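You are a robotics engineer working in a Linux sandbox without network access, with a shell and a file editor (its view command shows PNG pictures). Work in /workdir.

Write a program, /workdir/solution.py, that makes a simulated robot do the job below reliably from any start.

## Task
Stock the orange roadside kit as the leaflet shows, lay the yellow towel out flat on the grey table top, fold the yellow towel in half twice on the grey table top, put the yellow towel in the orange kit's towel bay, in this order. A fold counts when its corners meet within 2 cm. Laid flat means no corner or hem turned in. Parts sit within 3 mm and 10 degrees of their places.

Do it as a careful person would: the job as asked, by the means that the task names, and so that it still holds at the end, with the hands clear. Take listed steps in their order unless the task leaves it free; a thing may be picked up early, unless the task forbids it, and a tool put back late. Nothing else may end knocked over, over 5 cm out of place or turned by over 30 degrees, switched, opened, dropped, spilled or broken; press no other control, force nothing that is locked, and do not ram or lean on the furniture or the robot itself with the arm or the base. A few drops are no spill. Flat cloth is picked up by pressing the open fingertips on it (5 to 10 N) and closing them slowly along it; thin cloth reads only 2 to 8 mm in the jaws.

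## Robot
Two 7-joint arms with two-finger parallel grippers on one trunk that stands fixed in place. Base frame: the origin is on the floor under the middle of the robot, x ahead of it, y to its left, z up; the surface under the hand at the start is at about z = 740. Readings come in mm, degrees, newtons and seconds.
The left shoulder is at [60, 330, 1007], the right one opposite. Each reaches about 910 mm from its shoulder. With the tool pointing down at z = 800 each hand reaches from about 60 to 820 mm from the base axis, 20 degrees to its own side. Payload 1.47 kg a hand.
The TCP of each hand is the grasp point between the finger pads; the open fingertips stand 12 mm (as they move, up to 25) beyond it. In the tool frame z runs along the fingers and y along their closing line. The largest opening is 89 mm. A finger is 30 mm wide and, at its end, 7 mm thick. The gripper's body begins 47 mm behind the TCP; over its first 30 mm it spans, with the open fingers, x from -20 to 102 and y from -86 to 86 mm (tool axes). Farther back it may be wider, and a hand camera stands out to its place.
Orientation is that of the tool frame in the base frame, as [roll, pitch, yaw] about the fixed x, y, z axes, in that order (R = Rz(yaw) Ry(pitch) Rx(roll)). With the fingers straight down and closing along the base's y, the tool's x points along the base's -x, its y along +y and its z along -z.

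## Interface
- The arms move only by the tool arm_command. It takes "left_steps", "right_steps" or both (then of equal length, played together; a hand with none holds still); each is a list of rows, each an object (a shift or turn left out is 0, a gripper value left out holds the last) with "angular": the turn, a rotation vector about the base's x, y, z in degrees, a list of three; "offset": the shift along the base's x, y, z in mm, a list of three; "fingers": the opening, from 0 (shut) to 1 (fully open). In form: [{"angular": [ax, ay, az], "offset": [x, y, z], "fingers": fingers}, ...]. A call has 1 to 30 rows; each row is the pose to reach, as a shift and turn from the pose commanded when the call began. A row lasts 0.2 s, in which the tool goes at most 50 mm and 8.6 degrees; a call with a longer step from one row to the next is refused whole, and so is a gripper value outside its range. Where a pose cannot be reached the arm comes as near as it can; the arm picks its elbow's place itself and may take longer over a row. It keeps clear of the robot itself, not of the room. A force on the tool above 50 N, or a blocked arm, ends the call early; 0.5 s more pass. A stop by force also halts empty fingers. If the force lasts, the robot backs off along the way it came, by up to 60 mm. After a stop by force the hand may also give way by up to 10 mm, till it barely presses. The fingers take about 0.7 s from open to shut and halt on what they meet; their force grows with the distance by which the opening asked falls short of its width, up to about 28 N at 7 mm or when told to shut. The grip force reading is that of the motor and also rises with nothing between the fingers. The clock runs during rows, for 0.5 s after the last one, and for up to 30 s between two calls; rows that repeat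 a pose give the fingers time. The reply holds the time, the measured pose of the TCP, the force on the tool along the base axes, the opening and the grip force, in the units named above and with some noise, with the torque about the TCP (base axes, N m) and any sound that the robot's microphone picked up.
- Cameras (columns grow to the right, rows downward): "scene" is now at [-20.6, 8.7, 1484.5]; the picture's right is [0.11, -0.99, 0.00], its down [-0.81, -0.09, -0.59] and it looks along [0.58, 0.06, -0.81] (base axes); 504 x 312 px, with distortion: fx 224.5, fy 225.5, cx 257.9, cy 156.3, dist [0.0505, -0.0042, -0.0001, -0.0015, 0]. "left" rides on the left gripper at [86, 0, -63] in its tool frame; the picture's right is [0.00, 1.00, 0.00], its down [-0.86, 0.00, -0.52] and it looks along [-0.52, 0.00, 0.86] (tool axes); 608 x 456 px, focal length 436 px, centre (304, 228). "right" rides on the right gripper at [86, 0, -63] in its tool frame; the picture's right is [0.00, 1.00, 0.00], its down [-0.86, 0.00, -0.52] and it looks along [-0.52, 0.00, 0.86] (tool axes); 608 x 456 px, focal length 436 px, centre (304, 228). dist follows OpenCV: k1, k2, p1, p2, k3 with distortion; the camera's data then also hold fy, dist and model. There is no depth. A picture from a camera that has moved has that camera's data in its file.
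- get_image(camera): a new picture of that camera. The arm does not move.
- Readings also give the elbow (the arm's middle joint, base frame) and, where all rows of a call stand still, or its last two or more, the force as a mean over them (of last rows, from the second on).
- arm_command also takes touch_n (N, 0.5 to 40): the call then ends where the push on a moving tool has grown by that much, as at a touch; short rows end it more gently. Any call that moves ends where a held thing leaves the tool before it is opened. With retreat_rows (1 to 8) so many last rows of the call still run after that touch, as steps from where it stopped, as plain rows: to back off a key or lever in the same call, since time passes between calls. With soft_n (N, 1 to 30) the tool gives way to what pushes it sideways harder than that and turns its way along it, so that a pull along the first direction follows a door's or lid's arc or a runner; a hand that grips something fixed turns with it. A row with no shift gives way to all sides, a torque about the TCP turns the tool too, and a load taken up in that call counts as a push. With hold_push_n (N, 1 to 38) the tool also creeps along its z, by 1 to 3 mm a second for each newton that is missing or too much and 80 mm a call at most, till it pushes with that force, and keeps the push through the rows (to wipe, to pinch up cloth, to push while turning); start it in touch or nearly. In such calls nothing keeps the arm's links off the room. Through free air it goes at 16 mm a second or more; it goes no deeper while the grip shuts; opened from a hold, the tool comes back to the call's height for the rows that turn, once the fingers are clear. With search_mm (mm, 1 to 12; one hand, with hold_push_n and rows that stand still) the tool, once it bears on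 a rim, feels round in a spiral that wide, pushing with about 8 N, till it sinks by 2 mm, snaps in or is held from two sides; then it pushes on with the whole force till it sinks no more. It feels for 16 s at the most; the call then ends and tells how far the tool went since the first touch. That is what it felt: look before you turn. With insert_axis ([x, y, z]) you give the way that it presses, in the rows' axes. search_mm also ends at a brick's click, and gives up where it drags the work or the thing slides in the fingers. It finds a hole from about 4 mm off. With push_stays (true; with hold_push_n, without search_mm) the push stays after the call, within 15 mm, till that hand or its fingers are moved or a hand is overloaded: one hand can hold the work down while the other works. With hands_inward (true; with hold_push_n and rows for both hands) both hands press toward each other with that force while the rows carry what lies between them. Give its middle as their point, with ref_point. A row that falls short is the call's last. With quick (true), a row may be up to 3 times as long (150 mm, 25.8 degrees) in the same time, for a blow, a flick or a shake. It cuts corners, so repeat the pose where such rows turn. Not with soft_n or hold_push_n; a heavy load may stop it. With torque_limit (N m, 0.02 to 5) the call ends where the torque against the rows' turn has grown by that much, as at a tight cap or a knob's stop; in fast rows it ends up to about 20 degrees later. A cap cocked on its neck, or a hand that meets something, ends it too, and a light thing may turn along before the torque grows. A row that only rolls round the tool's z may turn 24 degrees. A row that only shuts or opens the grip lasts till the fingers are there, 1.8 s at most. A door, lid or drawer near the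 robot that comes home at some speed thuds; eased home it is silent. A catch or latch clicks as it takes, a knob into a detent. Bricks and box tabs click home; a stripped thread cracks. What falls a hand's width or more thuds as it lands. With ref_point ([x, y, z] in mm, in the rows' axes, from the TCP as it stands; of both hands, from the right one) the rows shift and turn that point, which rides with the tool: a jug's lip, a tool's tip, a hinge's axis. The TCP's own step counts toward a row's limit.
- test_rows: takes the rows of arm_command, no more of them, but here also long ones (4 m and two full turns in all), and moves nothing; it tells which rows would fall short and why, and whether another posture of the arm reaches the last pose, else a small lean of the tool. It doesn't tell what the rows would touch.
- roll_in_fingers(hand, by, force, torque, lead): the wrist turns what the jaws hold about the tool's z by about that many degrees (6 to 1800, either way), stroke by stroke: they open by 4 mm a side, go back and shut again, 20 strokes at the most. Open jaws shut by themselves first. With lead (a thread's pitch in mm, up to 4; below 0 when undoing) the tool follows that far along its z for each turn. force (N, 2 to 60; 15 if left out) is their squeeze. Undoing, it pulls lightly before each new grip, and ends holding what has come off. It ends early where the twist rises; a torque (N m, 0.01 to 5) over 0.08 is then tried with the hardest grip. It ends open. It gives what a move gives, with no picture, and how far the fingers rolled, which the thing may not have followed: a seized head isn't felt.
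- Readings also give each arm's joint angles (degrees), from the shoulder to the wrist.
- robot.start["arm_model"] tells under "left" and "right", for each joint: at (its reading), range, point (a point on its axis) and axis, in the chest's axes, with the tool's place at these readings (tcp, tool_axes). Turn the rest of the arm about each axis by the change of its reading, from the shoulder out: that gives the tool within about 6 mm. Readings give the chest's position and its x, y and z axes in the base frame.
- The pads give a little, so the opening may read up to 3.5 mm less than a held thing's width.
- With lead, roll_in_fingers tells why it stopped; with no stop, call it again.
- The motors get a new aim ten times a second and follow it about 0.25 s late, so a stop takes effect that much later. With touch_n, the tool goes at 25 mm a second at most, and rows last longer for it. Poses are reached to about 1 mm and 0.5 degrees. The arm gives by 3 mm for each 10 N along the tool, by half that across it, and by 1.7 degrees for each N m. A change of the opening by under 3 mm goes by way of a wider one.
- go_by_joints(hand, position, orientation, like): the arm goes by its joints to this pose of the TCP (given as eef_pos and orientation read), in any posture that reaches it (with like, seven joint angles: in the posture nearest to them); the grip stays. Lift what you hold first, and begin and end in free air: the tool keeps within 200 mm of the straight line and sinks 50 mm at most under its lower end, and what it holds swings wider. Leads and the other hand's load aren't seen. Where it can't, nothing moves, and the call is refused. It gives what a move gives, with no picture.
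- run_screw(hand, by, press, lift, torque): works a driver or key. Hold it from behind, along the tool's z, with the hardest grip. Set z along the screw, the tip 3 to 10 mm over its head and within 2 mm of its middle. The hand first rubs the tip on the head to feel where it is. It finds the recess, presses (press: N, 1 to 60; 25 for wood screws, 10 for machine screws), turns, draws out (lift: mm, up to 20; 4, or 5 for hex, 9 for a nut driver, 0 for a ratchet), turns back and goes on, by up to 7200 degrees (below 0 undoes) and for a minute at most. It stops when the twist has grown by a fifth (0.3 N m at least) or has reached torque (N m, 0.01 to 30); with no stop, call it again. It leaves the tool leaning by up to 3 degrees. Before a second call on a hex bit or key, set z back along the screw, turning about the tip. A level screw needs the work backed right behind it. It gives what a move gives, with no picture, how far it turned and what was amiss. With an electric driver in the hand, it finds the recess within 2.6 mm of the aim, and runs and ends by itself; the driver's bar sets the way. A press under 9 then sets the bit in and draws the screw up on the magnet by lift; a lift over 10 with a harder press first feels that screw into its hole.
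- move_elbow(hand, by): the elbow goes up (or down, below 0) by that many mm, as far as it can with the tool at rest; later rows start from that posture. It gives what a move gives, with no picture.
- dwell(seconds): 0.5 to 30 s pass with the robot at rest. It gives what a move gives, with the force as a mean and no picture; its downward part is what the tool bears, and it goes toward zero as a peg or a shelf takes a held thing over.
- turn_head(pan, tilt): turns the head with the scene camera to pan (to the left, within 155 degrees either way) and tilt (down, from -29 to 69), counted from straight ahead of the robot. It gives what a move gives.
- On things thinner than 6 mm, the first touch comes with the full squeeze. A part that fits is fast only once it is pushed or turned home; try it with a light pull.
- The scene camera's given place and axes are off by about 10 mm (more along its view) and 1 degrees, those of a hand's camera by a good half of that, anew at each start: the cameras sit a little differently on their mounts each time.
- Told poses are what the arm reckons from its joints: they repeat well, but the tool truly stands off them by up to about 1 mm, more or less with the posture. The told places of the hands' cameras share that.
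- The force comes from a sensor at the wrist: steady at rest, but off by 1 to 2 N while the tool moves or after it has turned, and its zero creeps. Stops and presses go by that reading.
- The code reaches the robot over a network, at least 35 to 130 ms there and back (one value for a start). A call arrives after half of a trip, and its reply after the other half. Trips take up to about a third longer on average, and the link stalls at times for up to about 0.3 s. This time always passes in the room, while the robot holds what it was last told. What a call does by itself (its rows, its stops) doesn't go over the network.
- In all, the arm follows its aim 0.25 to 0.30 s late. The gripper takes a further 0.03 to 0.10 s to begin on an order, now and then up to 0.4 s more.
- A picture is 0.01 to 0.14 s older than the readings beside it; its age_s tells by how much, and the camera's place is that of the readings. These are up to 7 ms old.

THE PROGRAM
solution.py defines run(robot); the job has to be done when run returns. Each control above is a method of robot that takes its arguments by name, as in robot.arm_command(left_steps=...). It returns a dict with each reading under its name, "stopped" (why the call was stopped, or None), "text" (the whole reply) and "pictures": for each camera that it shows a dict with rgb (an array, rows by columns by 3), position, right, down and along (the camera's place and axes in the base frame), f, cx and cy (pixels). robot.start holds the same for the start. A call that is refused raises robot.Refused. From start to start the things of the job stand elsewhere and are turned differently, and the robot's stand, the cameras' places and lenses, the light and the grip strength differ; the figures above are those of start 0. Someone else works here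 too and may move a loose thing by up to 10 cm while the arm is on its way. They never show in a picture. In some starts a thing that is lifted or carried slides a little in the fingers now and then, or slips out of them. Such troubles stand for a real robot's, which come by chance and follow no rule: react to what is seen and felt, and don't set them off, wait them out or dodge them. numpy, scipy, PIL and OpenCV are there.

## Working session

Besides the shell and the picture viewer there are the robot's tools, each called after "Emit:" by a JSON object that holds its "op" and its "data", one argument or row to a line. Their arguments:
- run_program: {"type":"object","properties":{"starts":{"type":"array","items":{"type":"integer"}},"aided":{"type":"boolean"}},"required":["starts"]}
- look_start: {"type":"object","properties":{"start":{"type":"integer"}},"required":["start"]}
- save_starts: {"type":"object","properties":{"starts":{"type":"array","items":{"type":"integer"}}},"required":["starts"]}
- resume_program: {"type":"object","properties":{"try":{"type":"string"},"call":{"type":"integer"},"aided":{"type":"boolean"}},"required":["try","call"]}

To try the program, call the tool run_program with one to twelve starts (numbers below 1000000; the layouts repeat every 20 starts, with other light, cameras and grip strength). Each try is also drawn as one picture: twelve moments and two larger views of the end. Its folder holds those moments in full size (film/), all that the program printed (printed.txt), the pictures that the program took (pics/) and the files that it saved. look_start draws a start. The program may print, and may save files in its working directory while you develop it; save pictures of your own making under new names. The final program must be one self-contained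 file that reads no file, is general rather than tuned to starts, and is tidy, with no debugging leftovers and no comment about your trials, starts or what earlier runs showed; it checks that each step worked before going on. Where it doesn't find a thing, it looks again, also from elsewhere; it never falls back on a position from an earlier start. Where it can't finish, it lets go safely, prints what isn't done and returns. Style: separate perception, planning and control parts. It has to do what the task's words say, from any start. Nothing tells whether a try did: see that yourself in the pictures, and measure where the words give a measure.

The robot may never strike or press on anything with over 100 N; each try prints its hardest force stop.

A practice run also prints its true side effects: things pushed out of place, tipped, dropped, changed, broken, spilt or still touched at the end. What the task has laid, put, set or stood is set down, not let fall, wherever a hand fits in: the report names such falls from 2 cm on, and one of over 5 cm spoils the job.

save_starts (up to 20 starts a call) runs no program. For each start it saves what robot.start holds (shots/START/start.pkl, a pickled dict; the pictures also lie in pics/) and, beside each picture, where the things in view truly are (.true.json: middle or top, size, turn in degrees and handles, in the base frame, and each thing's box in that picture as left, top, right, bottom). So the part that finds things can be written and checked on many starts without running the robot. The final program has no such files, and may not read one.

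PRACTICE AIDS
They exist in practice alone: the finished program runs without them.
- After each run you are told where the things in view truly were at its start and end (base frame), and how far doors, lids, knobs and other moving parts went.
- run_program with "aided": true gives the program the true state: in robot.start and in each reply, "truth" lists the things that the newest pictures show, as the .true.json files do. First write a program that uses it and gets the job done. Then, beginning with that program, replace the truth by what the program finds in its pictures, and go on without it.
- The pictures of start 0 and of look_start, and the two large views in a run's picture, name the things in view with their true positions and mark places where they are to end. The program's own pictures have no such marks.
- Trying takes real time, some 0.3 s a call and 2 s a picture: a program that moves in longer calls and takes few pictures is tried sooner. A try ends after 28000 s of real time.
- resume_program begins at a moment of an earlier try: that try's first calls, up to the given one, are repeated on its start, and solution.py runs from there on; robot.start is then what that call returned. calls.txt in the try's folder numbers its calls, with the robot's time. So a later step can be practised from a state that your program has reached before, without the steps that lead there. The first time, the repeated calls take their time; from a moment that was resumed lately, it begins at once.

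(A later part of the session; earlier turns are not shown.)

```bash
cd /workdir && wc -l src/*.py && cat src/a_head.py src/c2_parts.py
```

```text
   133 src/a_head.py
   218 src/b_camera.py
   117 src/c1_scene.py
   277 src/c2_parts.py
   237 src/d1_towelsee.py
    89 src/d2_bench.py
    92 src/e_reach.py
    64 src/f0_bench.py
   156 src/f1_partplan.py
   214 src/f2_towelplan.py
   206 src/g_rig.py
   210 src/h_stock.py
   251 src/i_towel.py
    57 src/j_job.py
  2321 total
"""Stock the roadside kit, then spread, fold and stow the towel.

The file has four parts: geometry, perception (pictures to poses), planning
(poses to hand poses, no robot calls) and control (robot calls and the job).
Lengths are in mm, angles in degrees, forces in N, all in the base frame.
"""
import functools
import itertools
import math
from dataclasses import dataclass, field, replace

import cv2
import numpy as np
from scipy import ndimage, optimize
from scipy.spatial.transform import Rotation

TABLE_Z = 740.0
HANDS = ("left", "right")
UP = np.array([0.0, 0.0, 1.0])


# =============================================================================
# Geometry
# =============================================================================

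def norm(v):
    return float(np.linalg.norm(v))


def unit(v):
    v = np.asarray(v, float)
    return v / max(norm(v), 1e-9)


def wrap(angle, period=360.0):
    return (angle + period / 2) % period - period / 2


def heading(v):
    return math.degrees(math.atan2(v[1], v[0]))


def along(angle):
    return np.array([math.cos(math.radians(angle)), math.sin(math.radians(angle))])


def across(v):
    return np.array([-v[1], v[0]])


def at_height(xy, z):
    return np.array([xy[0], xy[1], z], float)


def angle_between(a, b):
    return math.degrees(math.acos(np.clip(unit(a) @ unit(b), -1, 1)))


def turn(rotvec):
    return Rotation.from_rotvec(np.array(rotvec, float), degrees=True).as_matrix()


def rotvec_of(matrix):
    return Rotation.from_matrix(matrix).as_rotvec(degrees=True)


def turn_onto(a, b):
    """The shortest rotation that takes direction a to direction b."""
    axis = np.cross(a, b)
    if norm(axis) < 1e-9:
        axis = np.cross(a, [1.0, 0.3, 0.1])
    return turn(unit(axis) * angle_between(a, b))


@dataclass(frozen=True)
class Box:
    """A level rectangle, and the frame that it spans."""
    centre: np.ndarray
    yaw: float
    size: np.ndarray = (0.0, 0.0)

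    @property
    def axes(self):
        return np.array([along(self.yaw), along(self.yaw + 90)])

    @property
    def corners(self):
        return self.apply(np.array([(-1, -1), (1, -1), (1, 1), (-1, 1)]) * self.size / 2)

    def apply(self, points):
        return np.asarray(points, float) @ self.axes + self.centre

    def local(self, points):
        return (np.asarray(points, float)[..., :2] - self.centre) @ self.axes.T


def grid_over(box, step):
    ticks = [np.linspace(-side / 2, side / 2, 2 * round(side / step / 2) + 1) for side in box.size]
    return box.apply(list(itertools.product(*ticks)))


def outside_by(polygon, xy):
    """Distance from a polygon's outline, negative inside."""
    return -cv2.pointPolygonTest(np.float32(polygon), (float(xy[0]), float(xy[1])), True)


@dataclass(frozen=True)
class Pose:
    p: np.ndarray
    R: np.ndarray

    def shifted(self, offset):
        return Pose(self.p + offset, self.R)

    def raised(self, z):
        return Pose(at_height(self.p, z), self.R)

    def apply(self, points):
        return np.asarray(points, float) @ self.R.T + self.p

    def local(self, points):
        return (np.asarray(points, float) - self.p) @ self.R


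def tool_axes(yaw, tilt=0.0):
    """Fingers down with the camera on the side `yaw`; `tilt` swings the fingers to that side."""
    return turn([0, 0, yaw]) @ turn([0, -tilt, 0]) @ np.diag([1.0, -1.0, -1.0])


def tool_yaw(R):
    return math.degrees(math.atan2(R[0, 1], -R[1, 1]))


# =============================================================================
# Perception: the parts
# =============================================================================

@dataclass(frozen=True)
class Kind:
    """A round part, sought by its `shade` and accepted from a score of `least`.

    Its convex pieces are each a shade with (height, radius) rings. The fingertips reach down to `grip_height`,
    where it is `width` thick. The ring `mark` runs over a label or over flats, which repeat every `period` degrees.
    Where its ends look much alike, finer pieces are given as `details`.
    """
    shade: str
    least: float
    pieces: tuple
    width: float
    grip_height: float
    mark: tuple = None
    period: float = 360.0
    details: tuple = None

    def rings(self):
        return np.array([ring for _, *rings in self.pieces for ring in rings], float)

    def height(self):
        return self.rings[:, 0].max()

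    def radius(self):
        return self.rings[:, 1].max()


KINDS = {
    "paste bottle": Kind("gold", 0.40, (("gold", (0, 11.8), (45.5, 12), (52, 7.3)), ("light", (52.3, 6.8), (68, 6))),
                         width=24, grip_height=26, mark=(30, 12)),
    "penlight": Kind("blue", 0.30, (("cool", (0, 9.5), (52, 9.5)), ("cool", (60, 10.3), (76, 11.7)), ("light", (76, 9.8))),
                     width=23, grip_height=50),
    "grease pot": Kind("green", 0.38, (("green", (0, 21), (28, 21.3), (37, 21.8)),),
                       width=44, grip_height=17, mark=(16, 21)),
    "tape roll": Kind("red", 0.38, (("red", (0, 22.6), (19, 23)), ("light", (0, 12.6)), ("light", (19, 12.6))),
                      width=46, grip_height=7),
    "wheel nut": Kind("gold", 0.42, (("gold", (0, 7), (6.3, 10.5), (23.8, 9.6), (28, 7.3), (31, 1)),),
                      width=20, grip_height=9, mark=(16, 10.2), period=60,
                      details=(("gold", (0, 6.8), (6, 10.7), (23.8, 10.1)),
                               ("gold", (23.8, 8.8), (28.8, 6.6), (30.4, 3.8), (31, 1)))),
    "bearing": Kind("busy", 0.35, (("light", (0, 19.5), (20, 16.7)), ("light", (20, 16.7)), ("light", (20, 10)),
                                   ("light", (0, 19.5)), ("light", (0, 10))), width=37, grip_height=6),
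}


@dataclass(frozen=True, eq=False)
class Part:
    """A part: its middle, the way from foot to top, its depth in a hole, how well it shows, and where its mark faces."""
    name: str
    centre: np.ndarray
    axis: np.ndarray
    sunk: float = 0.0
    score: float = 0.0
    spin: float = None

    @property
    def kind(self):
        return KINDS[self.name]

    @property
    def tilt(self):
        return angle_between(self.axis, UP)

    def frame(self):
        """Its origin is the middle of the foot, its z the axis, and its y is level."""
        return Pose(self.centre - self.axis * self.kind.height / 2,
                    turn(UP * heading(self.axis)) @ turn([0, self.tilt, 0]))

    def surface(self):
        heights = np.linspace(0, self.kind.height, int(self.kind.height / 8) + 2)
        return self.frame.apply(ring_points(tuple((height, self.kind.radius) for height in heights), 16))

    def moved(self, start, goal):
        """The part after a hand that holds it has gone from one pose to another."""
        return Part(self.name, goal.apply(start.local(self.centre)), goal.R @ start.R.T @ self.axis)


@functools.cache
def ring_points(rings, count=24):
    return np.vstack([np.insert(circle(radius, count), 2, height, axis=1) for height, radius in rings])


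def resting_height(kind, axis):
    """How high a part's middle is over the lowest of its points."""
    heights, radii = kind.rings.T
    return (radii * math.hypot(*axis[:2]) - (heights - kind.height / 2) * axis[2]).max()


def part_support(part, views, blur, shifts=np.zeros(3), pieces=None):
    """How well the views show a part's outlines, at its place or at many places near it."""
    frame, contrasts = part.frame, []
    for view in views:
        moved = (view.project(part.centre + shifts) - view.project(part.centre))[..., None, :]
        for shade, *rings in pieces or part.kind.pieces:
            if len(rings) == 1 and (frame.local(view.pose.p)[2] > rings[0][0]) != (rings[0][0] > 0):
                continue
            points = ring_points(tuple((max(height, part.sunk), radius) for height, radius in rings))
            hull = cv2.convexHull(np.float32(view.project(frame.apply(points))))[:, 0]
            outline = resample(hull, count=40 if len(rings) > 1 else 24)
            inward = inward_normals(outline)
            values = contrast(view, shade, outline + moved, inward, blur)
            if shade == "light":
                clutter = contrast(view, shade, outline + moved, across(inward.T).T, blur)
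                values = np.tanh(np.abs(values)) - np.tanh(np.abs(clutter))
            contrasts.append(values)
    return support(np.concatenate(contrasts, axis=-1))


def refine(part, views, blurs=(2.0, 1.0), tilt=None, pieces=None):
    """The nearby pose that fits the views best, if need be with a given tilt."""
    def varied(x):
        axis = unit(part.frame.R @ [x[3], x[4], 1])
        if tilt is not None:
            axis = at_height(along(heading(axis)) * along(tilt)[1], along(tilt)[0]) + 0.0
        return replace(part, centre=part.centre + x[:3], axis=axis)

    for blur in blurs:
        steps = blur * np.array([0.8, 0.8, 0.8, 0.06, 0.06])
        best, score = climb(lambda x: part_support(varied(x), views, blur, pieces=pieces) - 2e-4 * x[2] ** 2,
                            0 * steps, steps)
        part = replace(varied(best), score=float(score))
    return part


def rough_fits(name, views, places, floor):
    """For each way that a part can rest, its best place among some that lie close together."""
    rests = [(0, 0), (180, 0)] + [(18, way) for way in range(0, 360, 90)] + [(90, way) for way in range(0, 360, 20)]
    for tilt, way in rests:
        axis = turn(UP * way) @ turn([0, tilt, 0]) @ UP
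        centres = np.column_stack([places, floor(places) + resting_height(KINDS[name], axis)])
        middle = Part(name, centres.mean(axis=0), axis)
        scores = part_support(middle, views, 2.0, centres - middle.centre)
        yield Part(name, centres[scores.argmax()], axis, score=scores.max())


def plausibility(part):
    return part.score - 0.02 * part.tilt / 90


def settle(part, views):
    """The part standing straight or lying level, unless the views plainly show it leaning."""
    settled = refine(part, views, (1.0,), 90 * round(part.tilt / 90))
    leans = settled.score < part.score - 0.025 and abs(settled.tilt - part.tilt) > (12 if settled.tilt > 45 else 6)
    return part if leans else settled


def right_way_round(part, views):
    """The part or its reverse, whichever has its details where the views, each taken alone, show them."""
    def merit(way):
        fit = refine(way, views, tilt=way.tilt, pieces=way.kind.details)
        return np.mean([refine(fit, [view], (1.0, 0.7), way.tilt, way.kind.details).score for view in views]) - way.tilt / 9e3

    return max((part, replace(part, axis=0.0 - part.axis)), key=merit) if part.kind.details else part


def likely_places(name, views, places, floor):
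    """The places at which the views have the part's colour, or for a grey part sharp shading; the likeliest first."""
    if not len(places):
        return places
    shade, points = KINDS[name].shade, np.column_stack([places, floor(places) + 15])
    values = np.array([view.shade(shade, view.project(points), round(7 * view.focal[0] / (view.pose.p[2] - TABLE_Z)))
                       for view in views])
    witnesses = np.isfinite(values).sum(axis=0)
    agreed = np.exp(np.nansum(np.log(values + 0.02), axis=0) / np.maximum(witnesses, 1)) * (witnesses > 1)
    return places[np.argsort(-agreed)[:(agreed > 0.17).sum()]]


def fit_part(name, views, near, floor, reach=24.0):
    """The part that the views show with its middle within reach of a place, or None."""
    point = at_height(near, TABLE_Z + 15)
    views = [view for view in views if view.shows([point, point + 30 * UP]).all()
             and angle_between(view.pose.p - point, UP) < 55]
    views = sorted(views, key=lambda view: view.mm_per_pixel(point))[:5]
    if len(views) < 2:
        return None
    places = grid_over(Box(point[:2], 0, np.full(2, 2 * reach)), 3)
    fits = sorted(rough_fits(name, views, places, floor), key=plausibility, reverse=True)
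    fits = [refine(part, views) for part in fits[:4] if part.score > max(fits[0].score - 0.08, 0.2)]
    if not fits:
        return None
    part = max(fits, key=plausibility)
    if name == "tape roll" and part.tilt > 90:
        part = replace(part, axis=-part.axis)
    part = right_way_round(settle(part, views), views)
    misalignments = np.insert(grid_over(Box(np.zeros(2), 0, np.full(2, 8.0)), 1), 2, 0.0, axis=1)
    return replace(part, score=np.mean([part_support(part, [view], 1.0, misalignments).max() for view in views]))


def seated_part(hole, tray):
    return Part(hole.name, at_height(tray.apply(hole.place), BAY_Z + KINDS[hole.name].height / 2), UP, HOLE_DEPTH)


def is_there(part, views, within=3.0):
    """Whether the views show a part just where it is supposed to be."""
    fit = refine(part, views, tilt=part.tilt)
    return fit.score > 0.7 * part.kind.least and all(
        norm(np.cross(fit.centre - part.centre, unit(part.centre - view.pose.p))) < within for view in views)


def seating(hole, tray, views):
    """By how many degrees the hole's part leans in it, or None if the views do not show it there."""
    upright, pivot = seated_part(hole, tray), at_height(tray.apply(hole.place), FOAM_Z)
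    floor = np.insert(tray.apply(hole.place + circle(0.6 * hole.radius)), 2, BAY_Z + 4, axis=1)
    if np.mean([np.nan_to_num(view.shade("orange", view.project(floor))) for view in views]) > 0.6:
        return None

    def merit(x):
        axis = unit([*x[2:], 1])
        part = replace(upright, centre=pivot + at_height(x, 0) + axis * (upright.centre - pivot)[2], axis=axis)
        return part_support(part, views, blur) - 0.004 * norm(x[:2]) ** 2

    best = np.zeros(4)
    for blur in (4.0, 2.0, 1.0):
        best, score = climb(merit, best, blur * np.array([0.3, 0.3, 0.05, 0.05]))
    return angle_between([*best[2:], 1], UP) if score > 0.5 * upright.kind.least else None


def is_filled(hole, tray, views):
    """Whether the views show the hole's part standing straight in it, as far as its height lets that be told."""
    lean = seating(hole, tray, views)
    return lean is not None and lean < np.clip(350 / (KINDS[hole.name].height - HOLE_DEPTH), 8, 17)


def find_spin(part, views):
    """Which way a part's label or one of its flats faces, in its own frame."""
    kind, angles = part.kind, np.arange(0, 360, 3)
    points = part.frame.apply(ring_points((kind.mark,), len(angles)))
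    normals = circle(1.0, len(angles)) @ part.frame.R.T[:2]
    offsets = wrap(angles[:, None] - angles)
    scores = np.zeros(len(angles))
    for view in views:
        if kind.period == 360:
            signs, template = 0.4 - view.shade(kind.shade, view.project(points)), np.abs(offsets) < 61
        else:
            light = view.shade("light", view.project(points))
            signs, template = np.abs(np.roll(light, 2) - np.roll(light, -2)), -np.cos(2 * math.pi * offsets / kind.period)
        facing = normals @ unit(view.pose.p - part.centre)
        scores += template @ (np.nan_to_num(signs) * ramp(facing / max(facing.max(), 0.3), 0.2, 0.7))
    return float(angles[scores.argmax()])


def find_part(name, views, places, floor):
    """The best fit of a part among many places, or None."""
    fits, untried = [], likely_places(name, views, places, floor)
    for _ in range(10):
        if not len(untried) or any(fit.score > 1.2 * fit.kind.least for fit in fits):
            break
        fit = fit_part(name, views, untried[0], floor)
        if fit and fit.score > fit.kind.least and np.linalg.norm(places - fit.centre[:2], axis=1).min() < 5:
            fits.append(fit)
        untried = untried[np.linalg.norm(untried - untried[0], axis=1) > 20]
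    return max(fits, key=lambda fit: fit.score, default=None)


def find_parts(names, views, places, floor):
    """The parts of a list that the views show; each one found is hidden in the views."""
    found = []
    for name in KINDS:
        for _ in range(names.count(name)):
            part = find_part(name, views, places, floor)
            if not part:
                break
            found.append(part)
            places = places[np.linalg.norm(places - part.centre[:2], axis=1) > part.kind.radius + 8]
            for view in views:
                view.hide(part.surface())
    return found
```

```bash
cd /workdir && cat src/f1_partplan.py
```

```text
# =============================================================================
# Planning: the parts
# =============================================================================

GRIP_DEPTH = 8.0
GRIP_PLAY = 20.0
HOVER_Z = TABLE_Z + 125


@dataclass(frozen=True)
class Hold:
    """A way to take a part: the tool's yaw and tilt in the part's frame, and its pose in the room."""
    yaw: float
    tilt: float
    pose: Pose


@dataclass(frozen=True)
class Move:
    """A hand takes a part at one pose and leaves it at another: in its hole, or where it can be taken better."""
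    hand: str
    part: Part
    pick: Pose
    place: Pose
    final: bool

    @property
    def opening(self):
        return self.part.kind.width + GRIP_PLAY

    @property
    def boxes(self):
        held = self.pick.local(self.part.surface())
        return np.vstack([hand_boxes(self.part.kind.width), [[held.min(axis=0), held.max(axis=0)]]])


def looking_poses(hand, part, bench):
    """Three poses from which the hand's camera sees a part from close by, and from sides as different as can be."""
    point, boxes, obstacles = at_height(part.centre, TABLE_Z + 25), hand_boxes(FULL_OPENING), bench.obstacles()
    outward = azimuth(hand, point)
    choices = [(viewing(point, outward + roll, tilt, distance), abs(tilt) / 4 + abs(roll) / 40 + distance / 8)
               for roll in range(-135, 136, 15) for tilt in (-15, 0, 15, 30, 45, 60) for distance in (190, 250, 320)]
    poses = []
    for roll in (-105, 0, 105):
        wanted = tool_axes(outward + roll) @ CAMERA_SIGHT
        for pose, _ in sorted(choices, key=lambda choice: angle_between(choice[0].R @ CAMERA_SIGHT, wanted) + choice[1]):
            if (all(angle_between(pose.R @ CAMERA_SIGHT, other.R @ CAMERA_SIGHT) > 18 for other in poses)
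                    and within_reach(hand, pose, 140) and clearance(pose, boxes, obstacles) > 16):
                poses.append(pose)
                break
    return sorted(poses, key=lambda pose: wrist_roll(hand, pose.p, tool_yaw(pose.R)))


def holds(hand, part, bench, tilts):
    """The ways to take a part with the fingers closing about level, the easiest first."""
    kind, boxes, choices = part.kind, hand_boxes(part.kind.width), []
    on_flats = part.spin is not None and kind.period < 360 and part.tilt < 1
    anchor = part.frame.apply(UP * (kind.grip_height + GRIP_DEPTH))
    for step, tilt in itertools.product(range(0, 360, 15), tilts):
        yaw = step + (part.spin + 90 if on_flats else 0)
        axes = part.frame.R @ tool_axes(yaw, tilt)
        lean, cant = angle_between(axes[:, 2], -UP), abs(90 - angle_between(axes[:, 1], UP))
        if lean < 51 and cant < (26 if part.tilt < 45 else 10):
            slant = along(abs(tilt))
            off_foot = max(2.5 + FINGER_WIDTH / 2 * slant[1] - kind.grip_height - GRIP_DEPTH * (1 - slant[0]), 0)
            pose = Pose(anchor + part.axis * off_foot + axes[:, 2] * (GRIP_DEPTH - tip_length(kind.width)), axes)
            too_deep = max(2 - headroom(pose, boxes, bench), 0)
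            cost = (abs(tilt) + lean ** 2 / 70 + cant / 2 + too_deep + on_flats * 2 * abs(wrap(step, 60))
                    + abs(wrist_roll(hand, anchor, tool_yaw(axes))) / 12)
            if too_deep < 7.5 + 5 * abs(slant.prod()):
                choices.append((cost, Hold(yaw, tilt, pose.shifted(UP * too_deep))))
    return [hold for _, hold in sorted(choices, key=lambda choice: choice[0])]


def setting_pose(part, hold, axes, spot, floor):
    """The pose with given axes in which the held part just bears on the floor at a spot."""
    held = part.moved(hold.pose, Pose(np.zeros(3), axes))
    return Pose(at_height(spot, floor + resting_height(part.kind, held.axis)) - held.centre, axes)


def free_spots(part, bench):
    """Level, roomy spots between the tray and the board that both hands reach, the best first."""
    hull = cv2.convexHull(np.float32([*bench.tray.corners, *bench.board.corners]))
    others = np.vstack([bench.obstacles(but=part)[:, :2], grid_over(bench.tray, 20)])
    choices, spots = [], []
    for spot in grid_over(Box(bench.middle - [0, 120], 0, np.array([360.0, 600.0])), 20):
        room = np.linalg.norm(others - spot, axis=1).min()
        slack = min(posture(hand, Pose(at_height(spot, HOVER_Z), tool_axes(0))).slack for hand in HANDS)
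        if (outside_by(hull, spot) < -36 and room > 50 and slack > 25 and abs(spot[1]) < 250
                and np.ptp(bench.floor(spot + circle(35))) < 1):
            choices.append((min(room, 100) + min(slack, 60) / 2 + spot[1] / 25 - norm(spot - part.centre[:2]) / 25, spot))
    for _, spot in sorted(choices, key=lambda choice: -choice[0]):
        if all(norm(spot - other) > 50 for other in spots):
            spots.append(spot)
    return spots[:10]


class MovePlanner:
    """Finds the next move that brings a part nearer to its hole."""

    def __init__(self, hole, part, bench):
        self.part, self.hole, self.bench = part, hole, bench
        self.obstacles = bench.obstacles(but=part)
        self.boxes = hand_boxes(part.kind.width + GRIP_PLAY)

    def spots(self):
        return free_spots(self.part, self.bench)

    def is_open(self, hand, pose, roll, room, height):
        """Whether the hand can come straight down to a pose."""
        return (all(within_reach(hand, pose.shifted(UP * lift), roll) for lift in (0, 80))
                and headroom(pose, self.boxes, self.bench) > height
                and all(clearance(pose.shifted(UP * lift), self.boxes, self.obstacles) > room for lift in (0, 35, 80)))

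    def into_hole(self, _, hold):
        part, tray = self.part, self.bench.tray
        spot = tray.apply(self.hole.place)
        yaws = (np.arange(0, 360, 15) if part.spin is None
                else hold.yaw - part.spin + tray.yaw + 180 + np.arange(0, 360, part.kind.period))
        for yaw in sorted(yaws, key=lambda yaw: abs(wrist_roll("left", spot, yaw))):
            pose = setting_pose(part, hold, tool_axes(yaw), spot, BAY_Z)
            too_deep = max(FOAM_Z + tip_length(part.kind.width) - pose.p[2], 0)
            if too_deep < HOLE_DEPTH - 5:
                yield pose.shifted(UP * too_deep)

    def stood_up(self, hand, hold):
        """Upright at a free spot, or leaning no more than it will right itself from."""
        kind = self.part.kind
        most = min(0.55 * heading([kind.height / 2, kind.rings[0, 1]]), abs(hold.tilt))
        for lean, spot in itertools.product(np.arange(0, most + 1, 5), self.spots):
            for roll in sorted(range(-150, 151, 15), key=lambda roll: abs(roll - posture(hand, hold.pose).roll / 2)):
                axes = tool_axes(azimuth(hand, spot) + roll, hold.tilt - lean * np.sign(hold.tilt))
                yield setting_pose(self.part, hold, axes, spot, self.bench.floor(spot))

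    def laid_down(self, hand, hold):
        """On its side at a free spot, with its top away from the robot."""
        for spot, way in itertools.product(self.spots, (0, 45, -45, 75, -75)):
            axes = tool_axes(azimuth(hand, spot) + way + 180 * (hold.tilt < 0), hold.tilt - 90 * np.sign(hold.tilt))
            yield setting_pose(self.part, hold, axes, spot, self.bench.floor(spot))

    def best_move(self):
        aims = [("left", self.into_hole, (0,))] * (self.part.tilt < 1)
        aims += [(hand, self.stood_up, range(-70, 81, 10)) for hand in ("right", "left")]
        aims += [(hand, self.laid_down, [*range(-160, -50, 10), *range(60, 161, 10)]) for hand in ("right", "left")]
        for hand, places, tilts in aims:
            choices = holds(hand, self.part, self.bench, tilts)
            final = places == self.into_hole
            for (roll, room), hold in itertools.product(((120, 10), (152, 10), (152, 4)), choices):
                if self.is_open(hand, hold.pose, roll, room, 1):
                    for place in places(hand, hold):
                        if self.is_open(hand, place, roll, room, -1 if final else 1):
                            return Move(hand, self.part, hold.pose, place, final)
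        return None
```

```bash
cd /workdir && cat src/h_stock.py src/j_job.py
```

```text
# =============================================================================
# Control: looking round
# =============================================================================

class Surveyor:
    """Finds out what stands where; each survey looks from slightly different places."""

    def __init__(self, rig):
        self.rig = rig
        self.calibrated = set()
        self.shifts = itertools.cycle(np.array([(0, 0), (-20, 30), (15, -30), (-30, -15)]))

    def overview(self):
        """The rough places of the tray on the left, the board on the right and the leaflet behind them."""
        for hand in HANDS:
            self.rig.park(hand, by_joints=not self.calibrated)
        sought = {"tray": (TRAY_RIM, Box(np.array([500.0, 350.0]), 0, TRAY_SIZE)),
                  "board": (BOARD, Box(np.array([480.0, -260.0]), 0, BOARD_SIZE)),
                  "leaflet": (LEAFLET, Box(np.array([720.0, 50.0]), 0))}
        found = dict.fromkeys(sought)
        for pan, tilt in ((0, 50), (20, 58), (-20, 42)):
            self.rig.turn_head(pan, tilt)
            view = self.rig.picture("scene")
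            for name, (pattern, region) in sought.items():
                found[name] = found[name] or find_pattern(pattern, [view], region, 330, 36)
            if all(found.values()):
                return Bench(**found)
        raise Trouble("not in sight: the " + " and the ".join(name for name in found if not found[name]))

    def views(self, targets, stands):
        """Both hands' pictures of their targets, from stands given as (offset, yaw, tilt, distance)."""
        views = {hand: [] for hand in HANDS}
        for offset, yaw, tilt, distance in stands:
            self.rig.travel({hand: viewing(at_height(target + offset, BOARD_Z), yaw * SIDE[hand], tilt, distance)
                             for hand, target in zip(HANDS, targets)}, FULL_OPENING, rest=2)
            for hand in HANDS:
                views[hand].append(self.rig.picture(hand))
        return views

    def survey(self):
        """The bench with all parts that are in view, and the holes that are still empty."""
        rough, shift = self.overview(), next(self.shifts)
        targets = rough.tray.apply(FOAM_MIDDLE), rough.board.centre
        close = self.views(targets, (((-50, 0), 0, 20, 365), (shift / 2, -60, 0, 265), (0, 0, 0, 245), (0, 70, 20, 285)))
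        for hand, target, z in zip(HANDS, targets, (FOAM_Z, BOARD_Z)):
            if hand not in self.calibrated and not calibrate(self.rig.lens[hand], close[hand], target, z):
                raise Trouble(f"the {hand} camera could not be calibrated")
            self.calibrated.add(hand)
        wide = self.views((rough.middle + shift + [0, 170], rough.middle + shift - [0, 290]),
                          [((-30, y), 0, 31, 470) for y in (150, 0, -150)] + [((190, y), 0, 45, 480) for y in (-150, 0, 150)])
        bench, empty = read_bench(rough, close, wide)
        if not bench:
            raise Trouble("the tray or the board is no longer where it was seen")
        return bench, empty


# =============================================================================
# Control: the parts
# =============================================================================

class Stocker:
    """Brings loose parts into their holes; the right hand passes on what the left one cannot take well."""

    def __init__(self, rig, bench):
        self.rig, self.bench = rig, bench

    def go(self, hand, pose, opening):
        rig, roll = self.rig, wrist_roll(hand, pose.p, tool_yaw(pose.R))
        for again in (False, True):
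            if again or rig.is_twisted(hand):
                rig.park(hand, roll, by_joints=True)
            boxes = np.vstack([hand_boxes(FULL_OPENING), hand_boxes(opening)])
            path = route(self.bench, hand, rig.aim[hand], pose, boxes, self.bench.obstacles())
            if not rig.glide({hand: path[1:-1:2] + path[-1:]}, speed=70, spin=13, opening=opening, rest=1):
                return
        raise Trouble(f"the {hand} hand cannot get where it has to")

    def look(self, hand, pose):
        self.go(hand, pose, FULL_OPENING)
        return self.rig.picture(hand)

    def inspect(self, hand, part):
        """The part as the hand's camera sees it from close by; it is followed if it has been shifted."""
        rig, bench = self.rig, self.bench
        poses = looking_poses(hand, part, bench)
        views = [self.look(hand, pose) for pose in (poses if rig.roll(hand) < 0 else poses[::-1])]
        fit = fit_part(part.name, views, part.centre, bench.floor, 15)
        if not fit or fit.score < 0.8 * part.kind.least:
            raise Trouble(f"the {part.name} is no longer where it was seen")
        standing = bench.floor(fit.centre) + fit.kind.height / 2
        if fit.tilt < 1 and abs(fit.centre[2] - standing) < 4:
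            fit = replace(fit, centre=at_height(fit.centre, standing))
        return self.note(part, replace(fit, spin=find_spin(fit, views) if fit.kind.mark else None))

    def note(self, before, after):
        self.bench.parts[self.bench.parts.index(before)] = after
        return after

    def is_holding(self, move):
        return abs(self.rig.width(move.hand) - move.part.kind.width) < 5

    def feel_down(self, hand, pose, beyond, force=3.0):
        """Sink slowly to a pose or at most `beyond` it, until something bears; gives the height left above it."""
        self.rig.tare([hand])
        self.rig.glide({hand: pose.shifted(-beyond * UP)}, speed=2.2, touch_n=force)
        return self.rig.pose(hand).p[2] - pose.p[2]

    def pick(self, move):
        rig, hand, part = self.rig, move.hand, move.part
        self.go(hand, move.pick.shifted(UP * (part.kind.height - part.kind.grip_height + 45)), move.opening)
        rig.move({hand: move.pick.shifted(UP * (part.kind.height - part.kind.grip_height + 12))}, speed=25)
        if not is_there(part, [rig.picture(hand)], 5.0):
            raise Trouble(f"the {part.name} is no longer where it was seen")
        if rig.glide({hand: move.pick}, speed=5, touch_n=5.0) and not rig.is_at(hand, move.pick, 3):
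            raise Trouble(f"the fingers met something beside the {part.name}")
        rig.fingers([hand], [part.kind.width + 6, 0])
        if not self.is_holding(move):
            raise Trouble(f"the {part.name} is not in the fingers")

    def carry(self, move, goal):
        rig, hand = self.rig, move.hand
        path = route(self.bench, hand, rig.aim[hand], goal, move.boxes, self.bench.obstacles(but=move.part))
        rig.glide({hand: path + [goal]}, speed=24, spin=8.3, rest=2)
        if not self.is_holding(move):
            raise Trouble(f"the {move.part.name} has slipped out of the fingers")
        if not rig.is_at(hand, goal):
            raise Trouble(f"the {move.part.name} could not be carried to its place")

    def set_down(self, move, pose):
        self.carry(move, pose.shifted(UP * 10))
        self.feel_down(move.hand, pose, 12, 2.5)

    def insert(self, move):
        """Lower a part into its hole; where it bears on the rim, the torque tells which way to shift it."""
        rig, hand, place, kind = self.rig, move.hand, move.place, move.part.kind
        depth = FOAM_Z - move.part.moved(move.pick, place).frame.p[2]
        seated = 1.8 if kind.rings[0, 1] < kind.radius - 3 else depth - 2.5
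        self.carry(move, place.shifted(UP * (depth + 16)))
        for step in (1.3, 1.2, 1.0, 1.4, 0.8, 1.4, 1.0, 1.4):
            rig.move({hand: place.shifted(UP * (depth + 4))}, speed=10, rest=3)
            if self.feel_down(hand, place, 3) < seated:
                return
            rig.play({hand: [rig.aim[hand]] * 6}, hold_push_n=rig.push_reading([hand], 6))
            height = rig.pose(hand).p[2] - place.p[2]
            if height < seated or not self.is_holding(move):
                return
            seated, away = max(seated, height - 2.5), -unit(rig.bearing_point(hand, FOAM_Z))
            rig.move({hand: place.shifted(UP * (height + 5))}, speed=10)
            place = place.shifted(away * step)
        raise Trouble(f"the {move.part.name} does not go into its hole")

    def let_go(self, move):
        rig, hand, width = self.rig, move.hand, move.part.kind.width
        rig.fingers([hand], [width + 4, move.opening])
        clear = max(HOVER_Z, rig.aim[hand].p[2] + 45)
        rig.glide({hand: [rig.aim[hand].shifted(UP * 12), leaned(hand, rig.aim[hand].raised(clear), 5)]}, speed=20)

    def make(self, move):
        """Carry out a move; a part that does not get to its place is put back where it was."""
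        try:
            self.pick(move)
            if move.final:
                self.insert(move)
            else:
                self.set_down(move, move.place)
        except Trouble:
            if self.is_holding(move):
                try:
                    self.set_down(move, move.pick)
                except Trouble:
                    self.feel_down(move.hand, self.rig.aim[move.hand], 250 * self.is_holding(move))
            raise
        finally:
            self.let_go(move)

    def fill(self, hole, part):
        """Bring a part into a hole by as many moves as it takes; tells if there was a way."""
        seen_by = None
        for _ in range(12):
            move = MovePlanner(hole, part, self.bench).best_move()
            if seen_by and not move:
                break
            hand = move.hand if move else HANDS[int(part.centre[1] < 0)]
            self.rig.park(OTHER[hand])
            if not seen_by or (move.final and seen_by != hand):
                part, seen_by = self.inspect(hand, part), hand
                continue
            self.make(move)
            if move.final:
                self.note(part, seated_part(hole, self.bench.tray))
                if seating(hole, self.bench.tray, [self.look(hand, self.rig.aim[hand])]) is None:
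                    raise Trouble(f"the {part.name} does not sit in its hole")
                return True
            left = part.moved(move.pick, move.place)
            part, seen_by = self.note(part, replace(left, axis=UP) if left.tilt < 45 else left), None
        return False

    def stock(self, holes):
        """Fill holes in the order of the leaflet's steps, standing parts first; gives the holes that stay empty."""
        while holes:
            pairs = [(hole, part) for hole in holes for part in self.bench.parts
                     if hole.step == holes[0].step and part.name == hole.name and not part.sunk]
            pairs.sort(key=lambda pair: pair[1].tilt > 45)
            pair = next((pair for pair in pairs if MovePlanner(*pair, self.bench).best_move()), pairs and pairs[0])
            if not pair or not self.fill(*pair):
                break
            holes = [hole for hole in holes if hole != pair[0]]
        return holes


# =============================================================================
# Control: the job
# =============================================================================

STEPS = ("stock the kit", "lay the towel out flat", "fold the towel twice", "put the towel in its bay")


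class Job:
    """Takes the steps in their order, and starts over from a new survey when one has not worked."""

    def __init__(self, robot):
        self.rig = Rig(robot)
        self.surveyor = Surveyor(self.rig)
        self.folder = None
        self.done = 0

    def attempt(self):
        bench, empty = self.surveyor.survey()
        self.folder, self.done = Folder(self.rig, bench), 0
        while empty:
            if Stocker(self.rig, bench).stock(empty) == empty:
                self.folder.move_aside()
                raise Trouble(f"no {empty[0].name} is in sight and within reach")
            bench, still_empty = self.surveyor.survey()
            if len(still_empty) >= len(empty):
                raise Trouble("a part does not sit in its hole")
            self.folder, empty = Folder(self.rig, bench), still_empty
        self.done = 1
        sheet = self.folder.spread()
        self.done = 2
        sheet = self.folder.fold(self.folder.fold(sheet, 1), 2)
        self.done = 3
        self.folder.stow(sheet)
        self.done = 4

    def clear_hands(self):
        if self.folder:
            self.folder.put_down()
        for hand in HANDS:
            self.rig.park(hand)


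def run(robot):
    job, setbacks = Job(robot), []
    for _ in range(16):
        try:
            job.attempt()
        except (Trouble, robot.Refused) as trouble:
            setbacks.append(str(trouble))
            print(f"Setback: {trouble}.")
        job.clear_hands()
        if job.done == len(STEPS):
            print("The job is done.")
            return
        if setbacks[-5:].count(setbacks[-1]) == 5:
            break
    print(f"Not done: {', '.join(STEPS[job.done:])}.")
```

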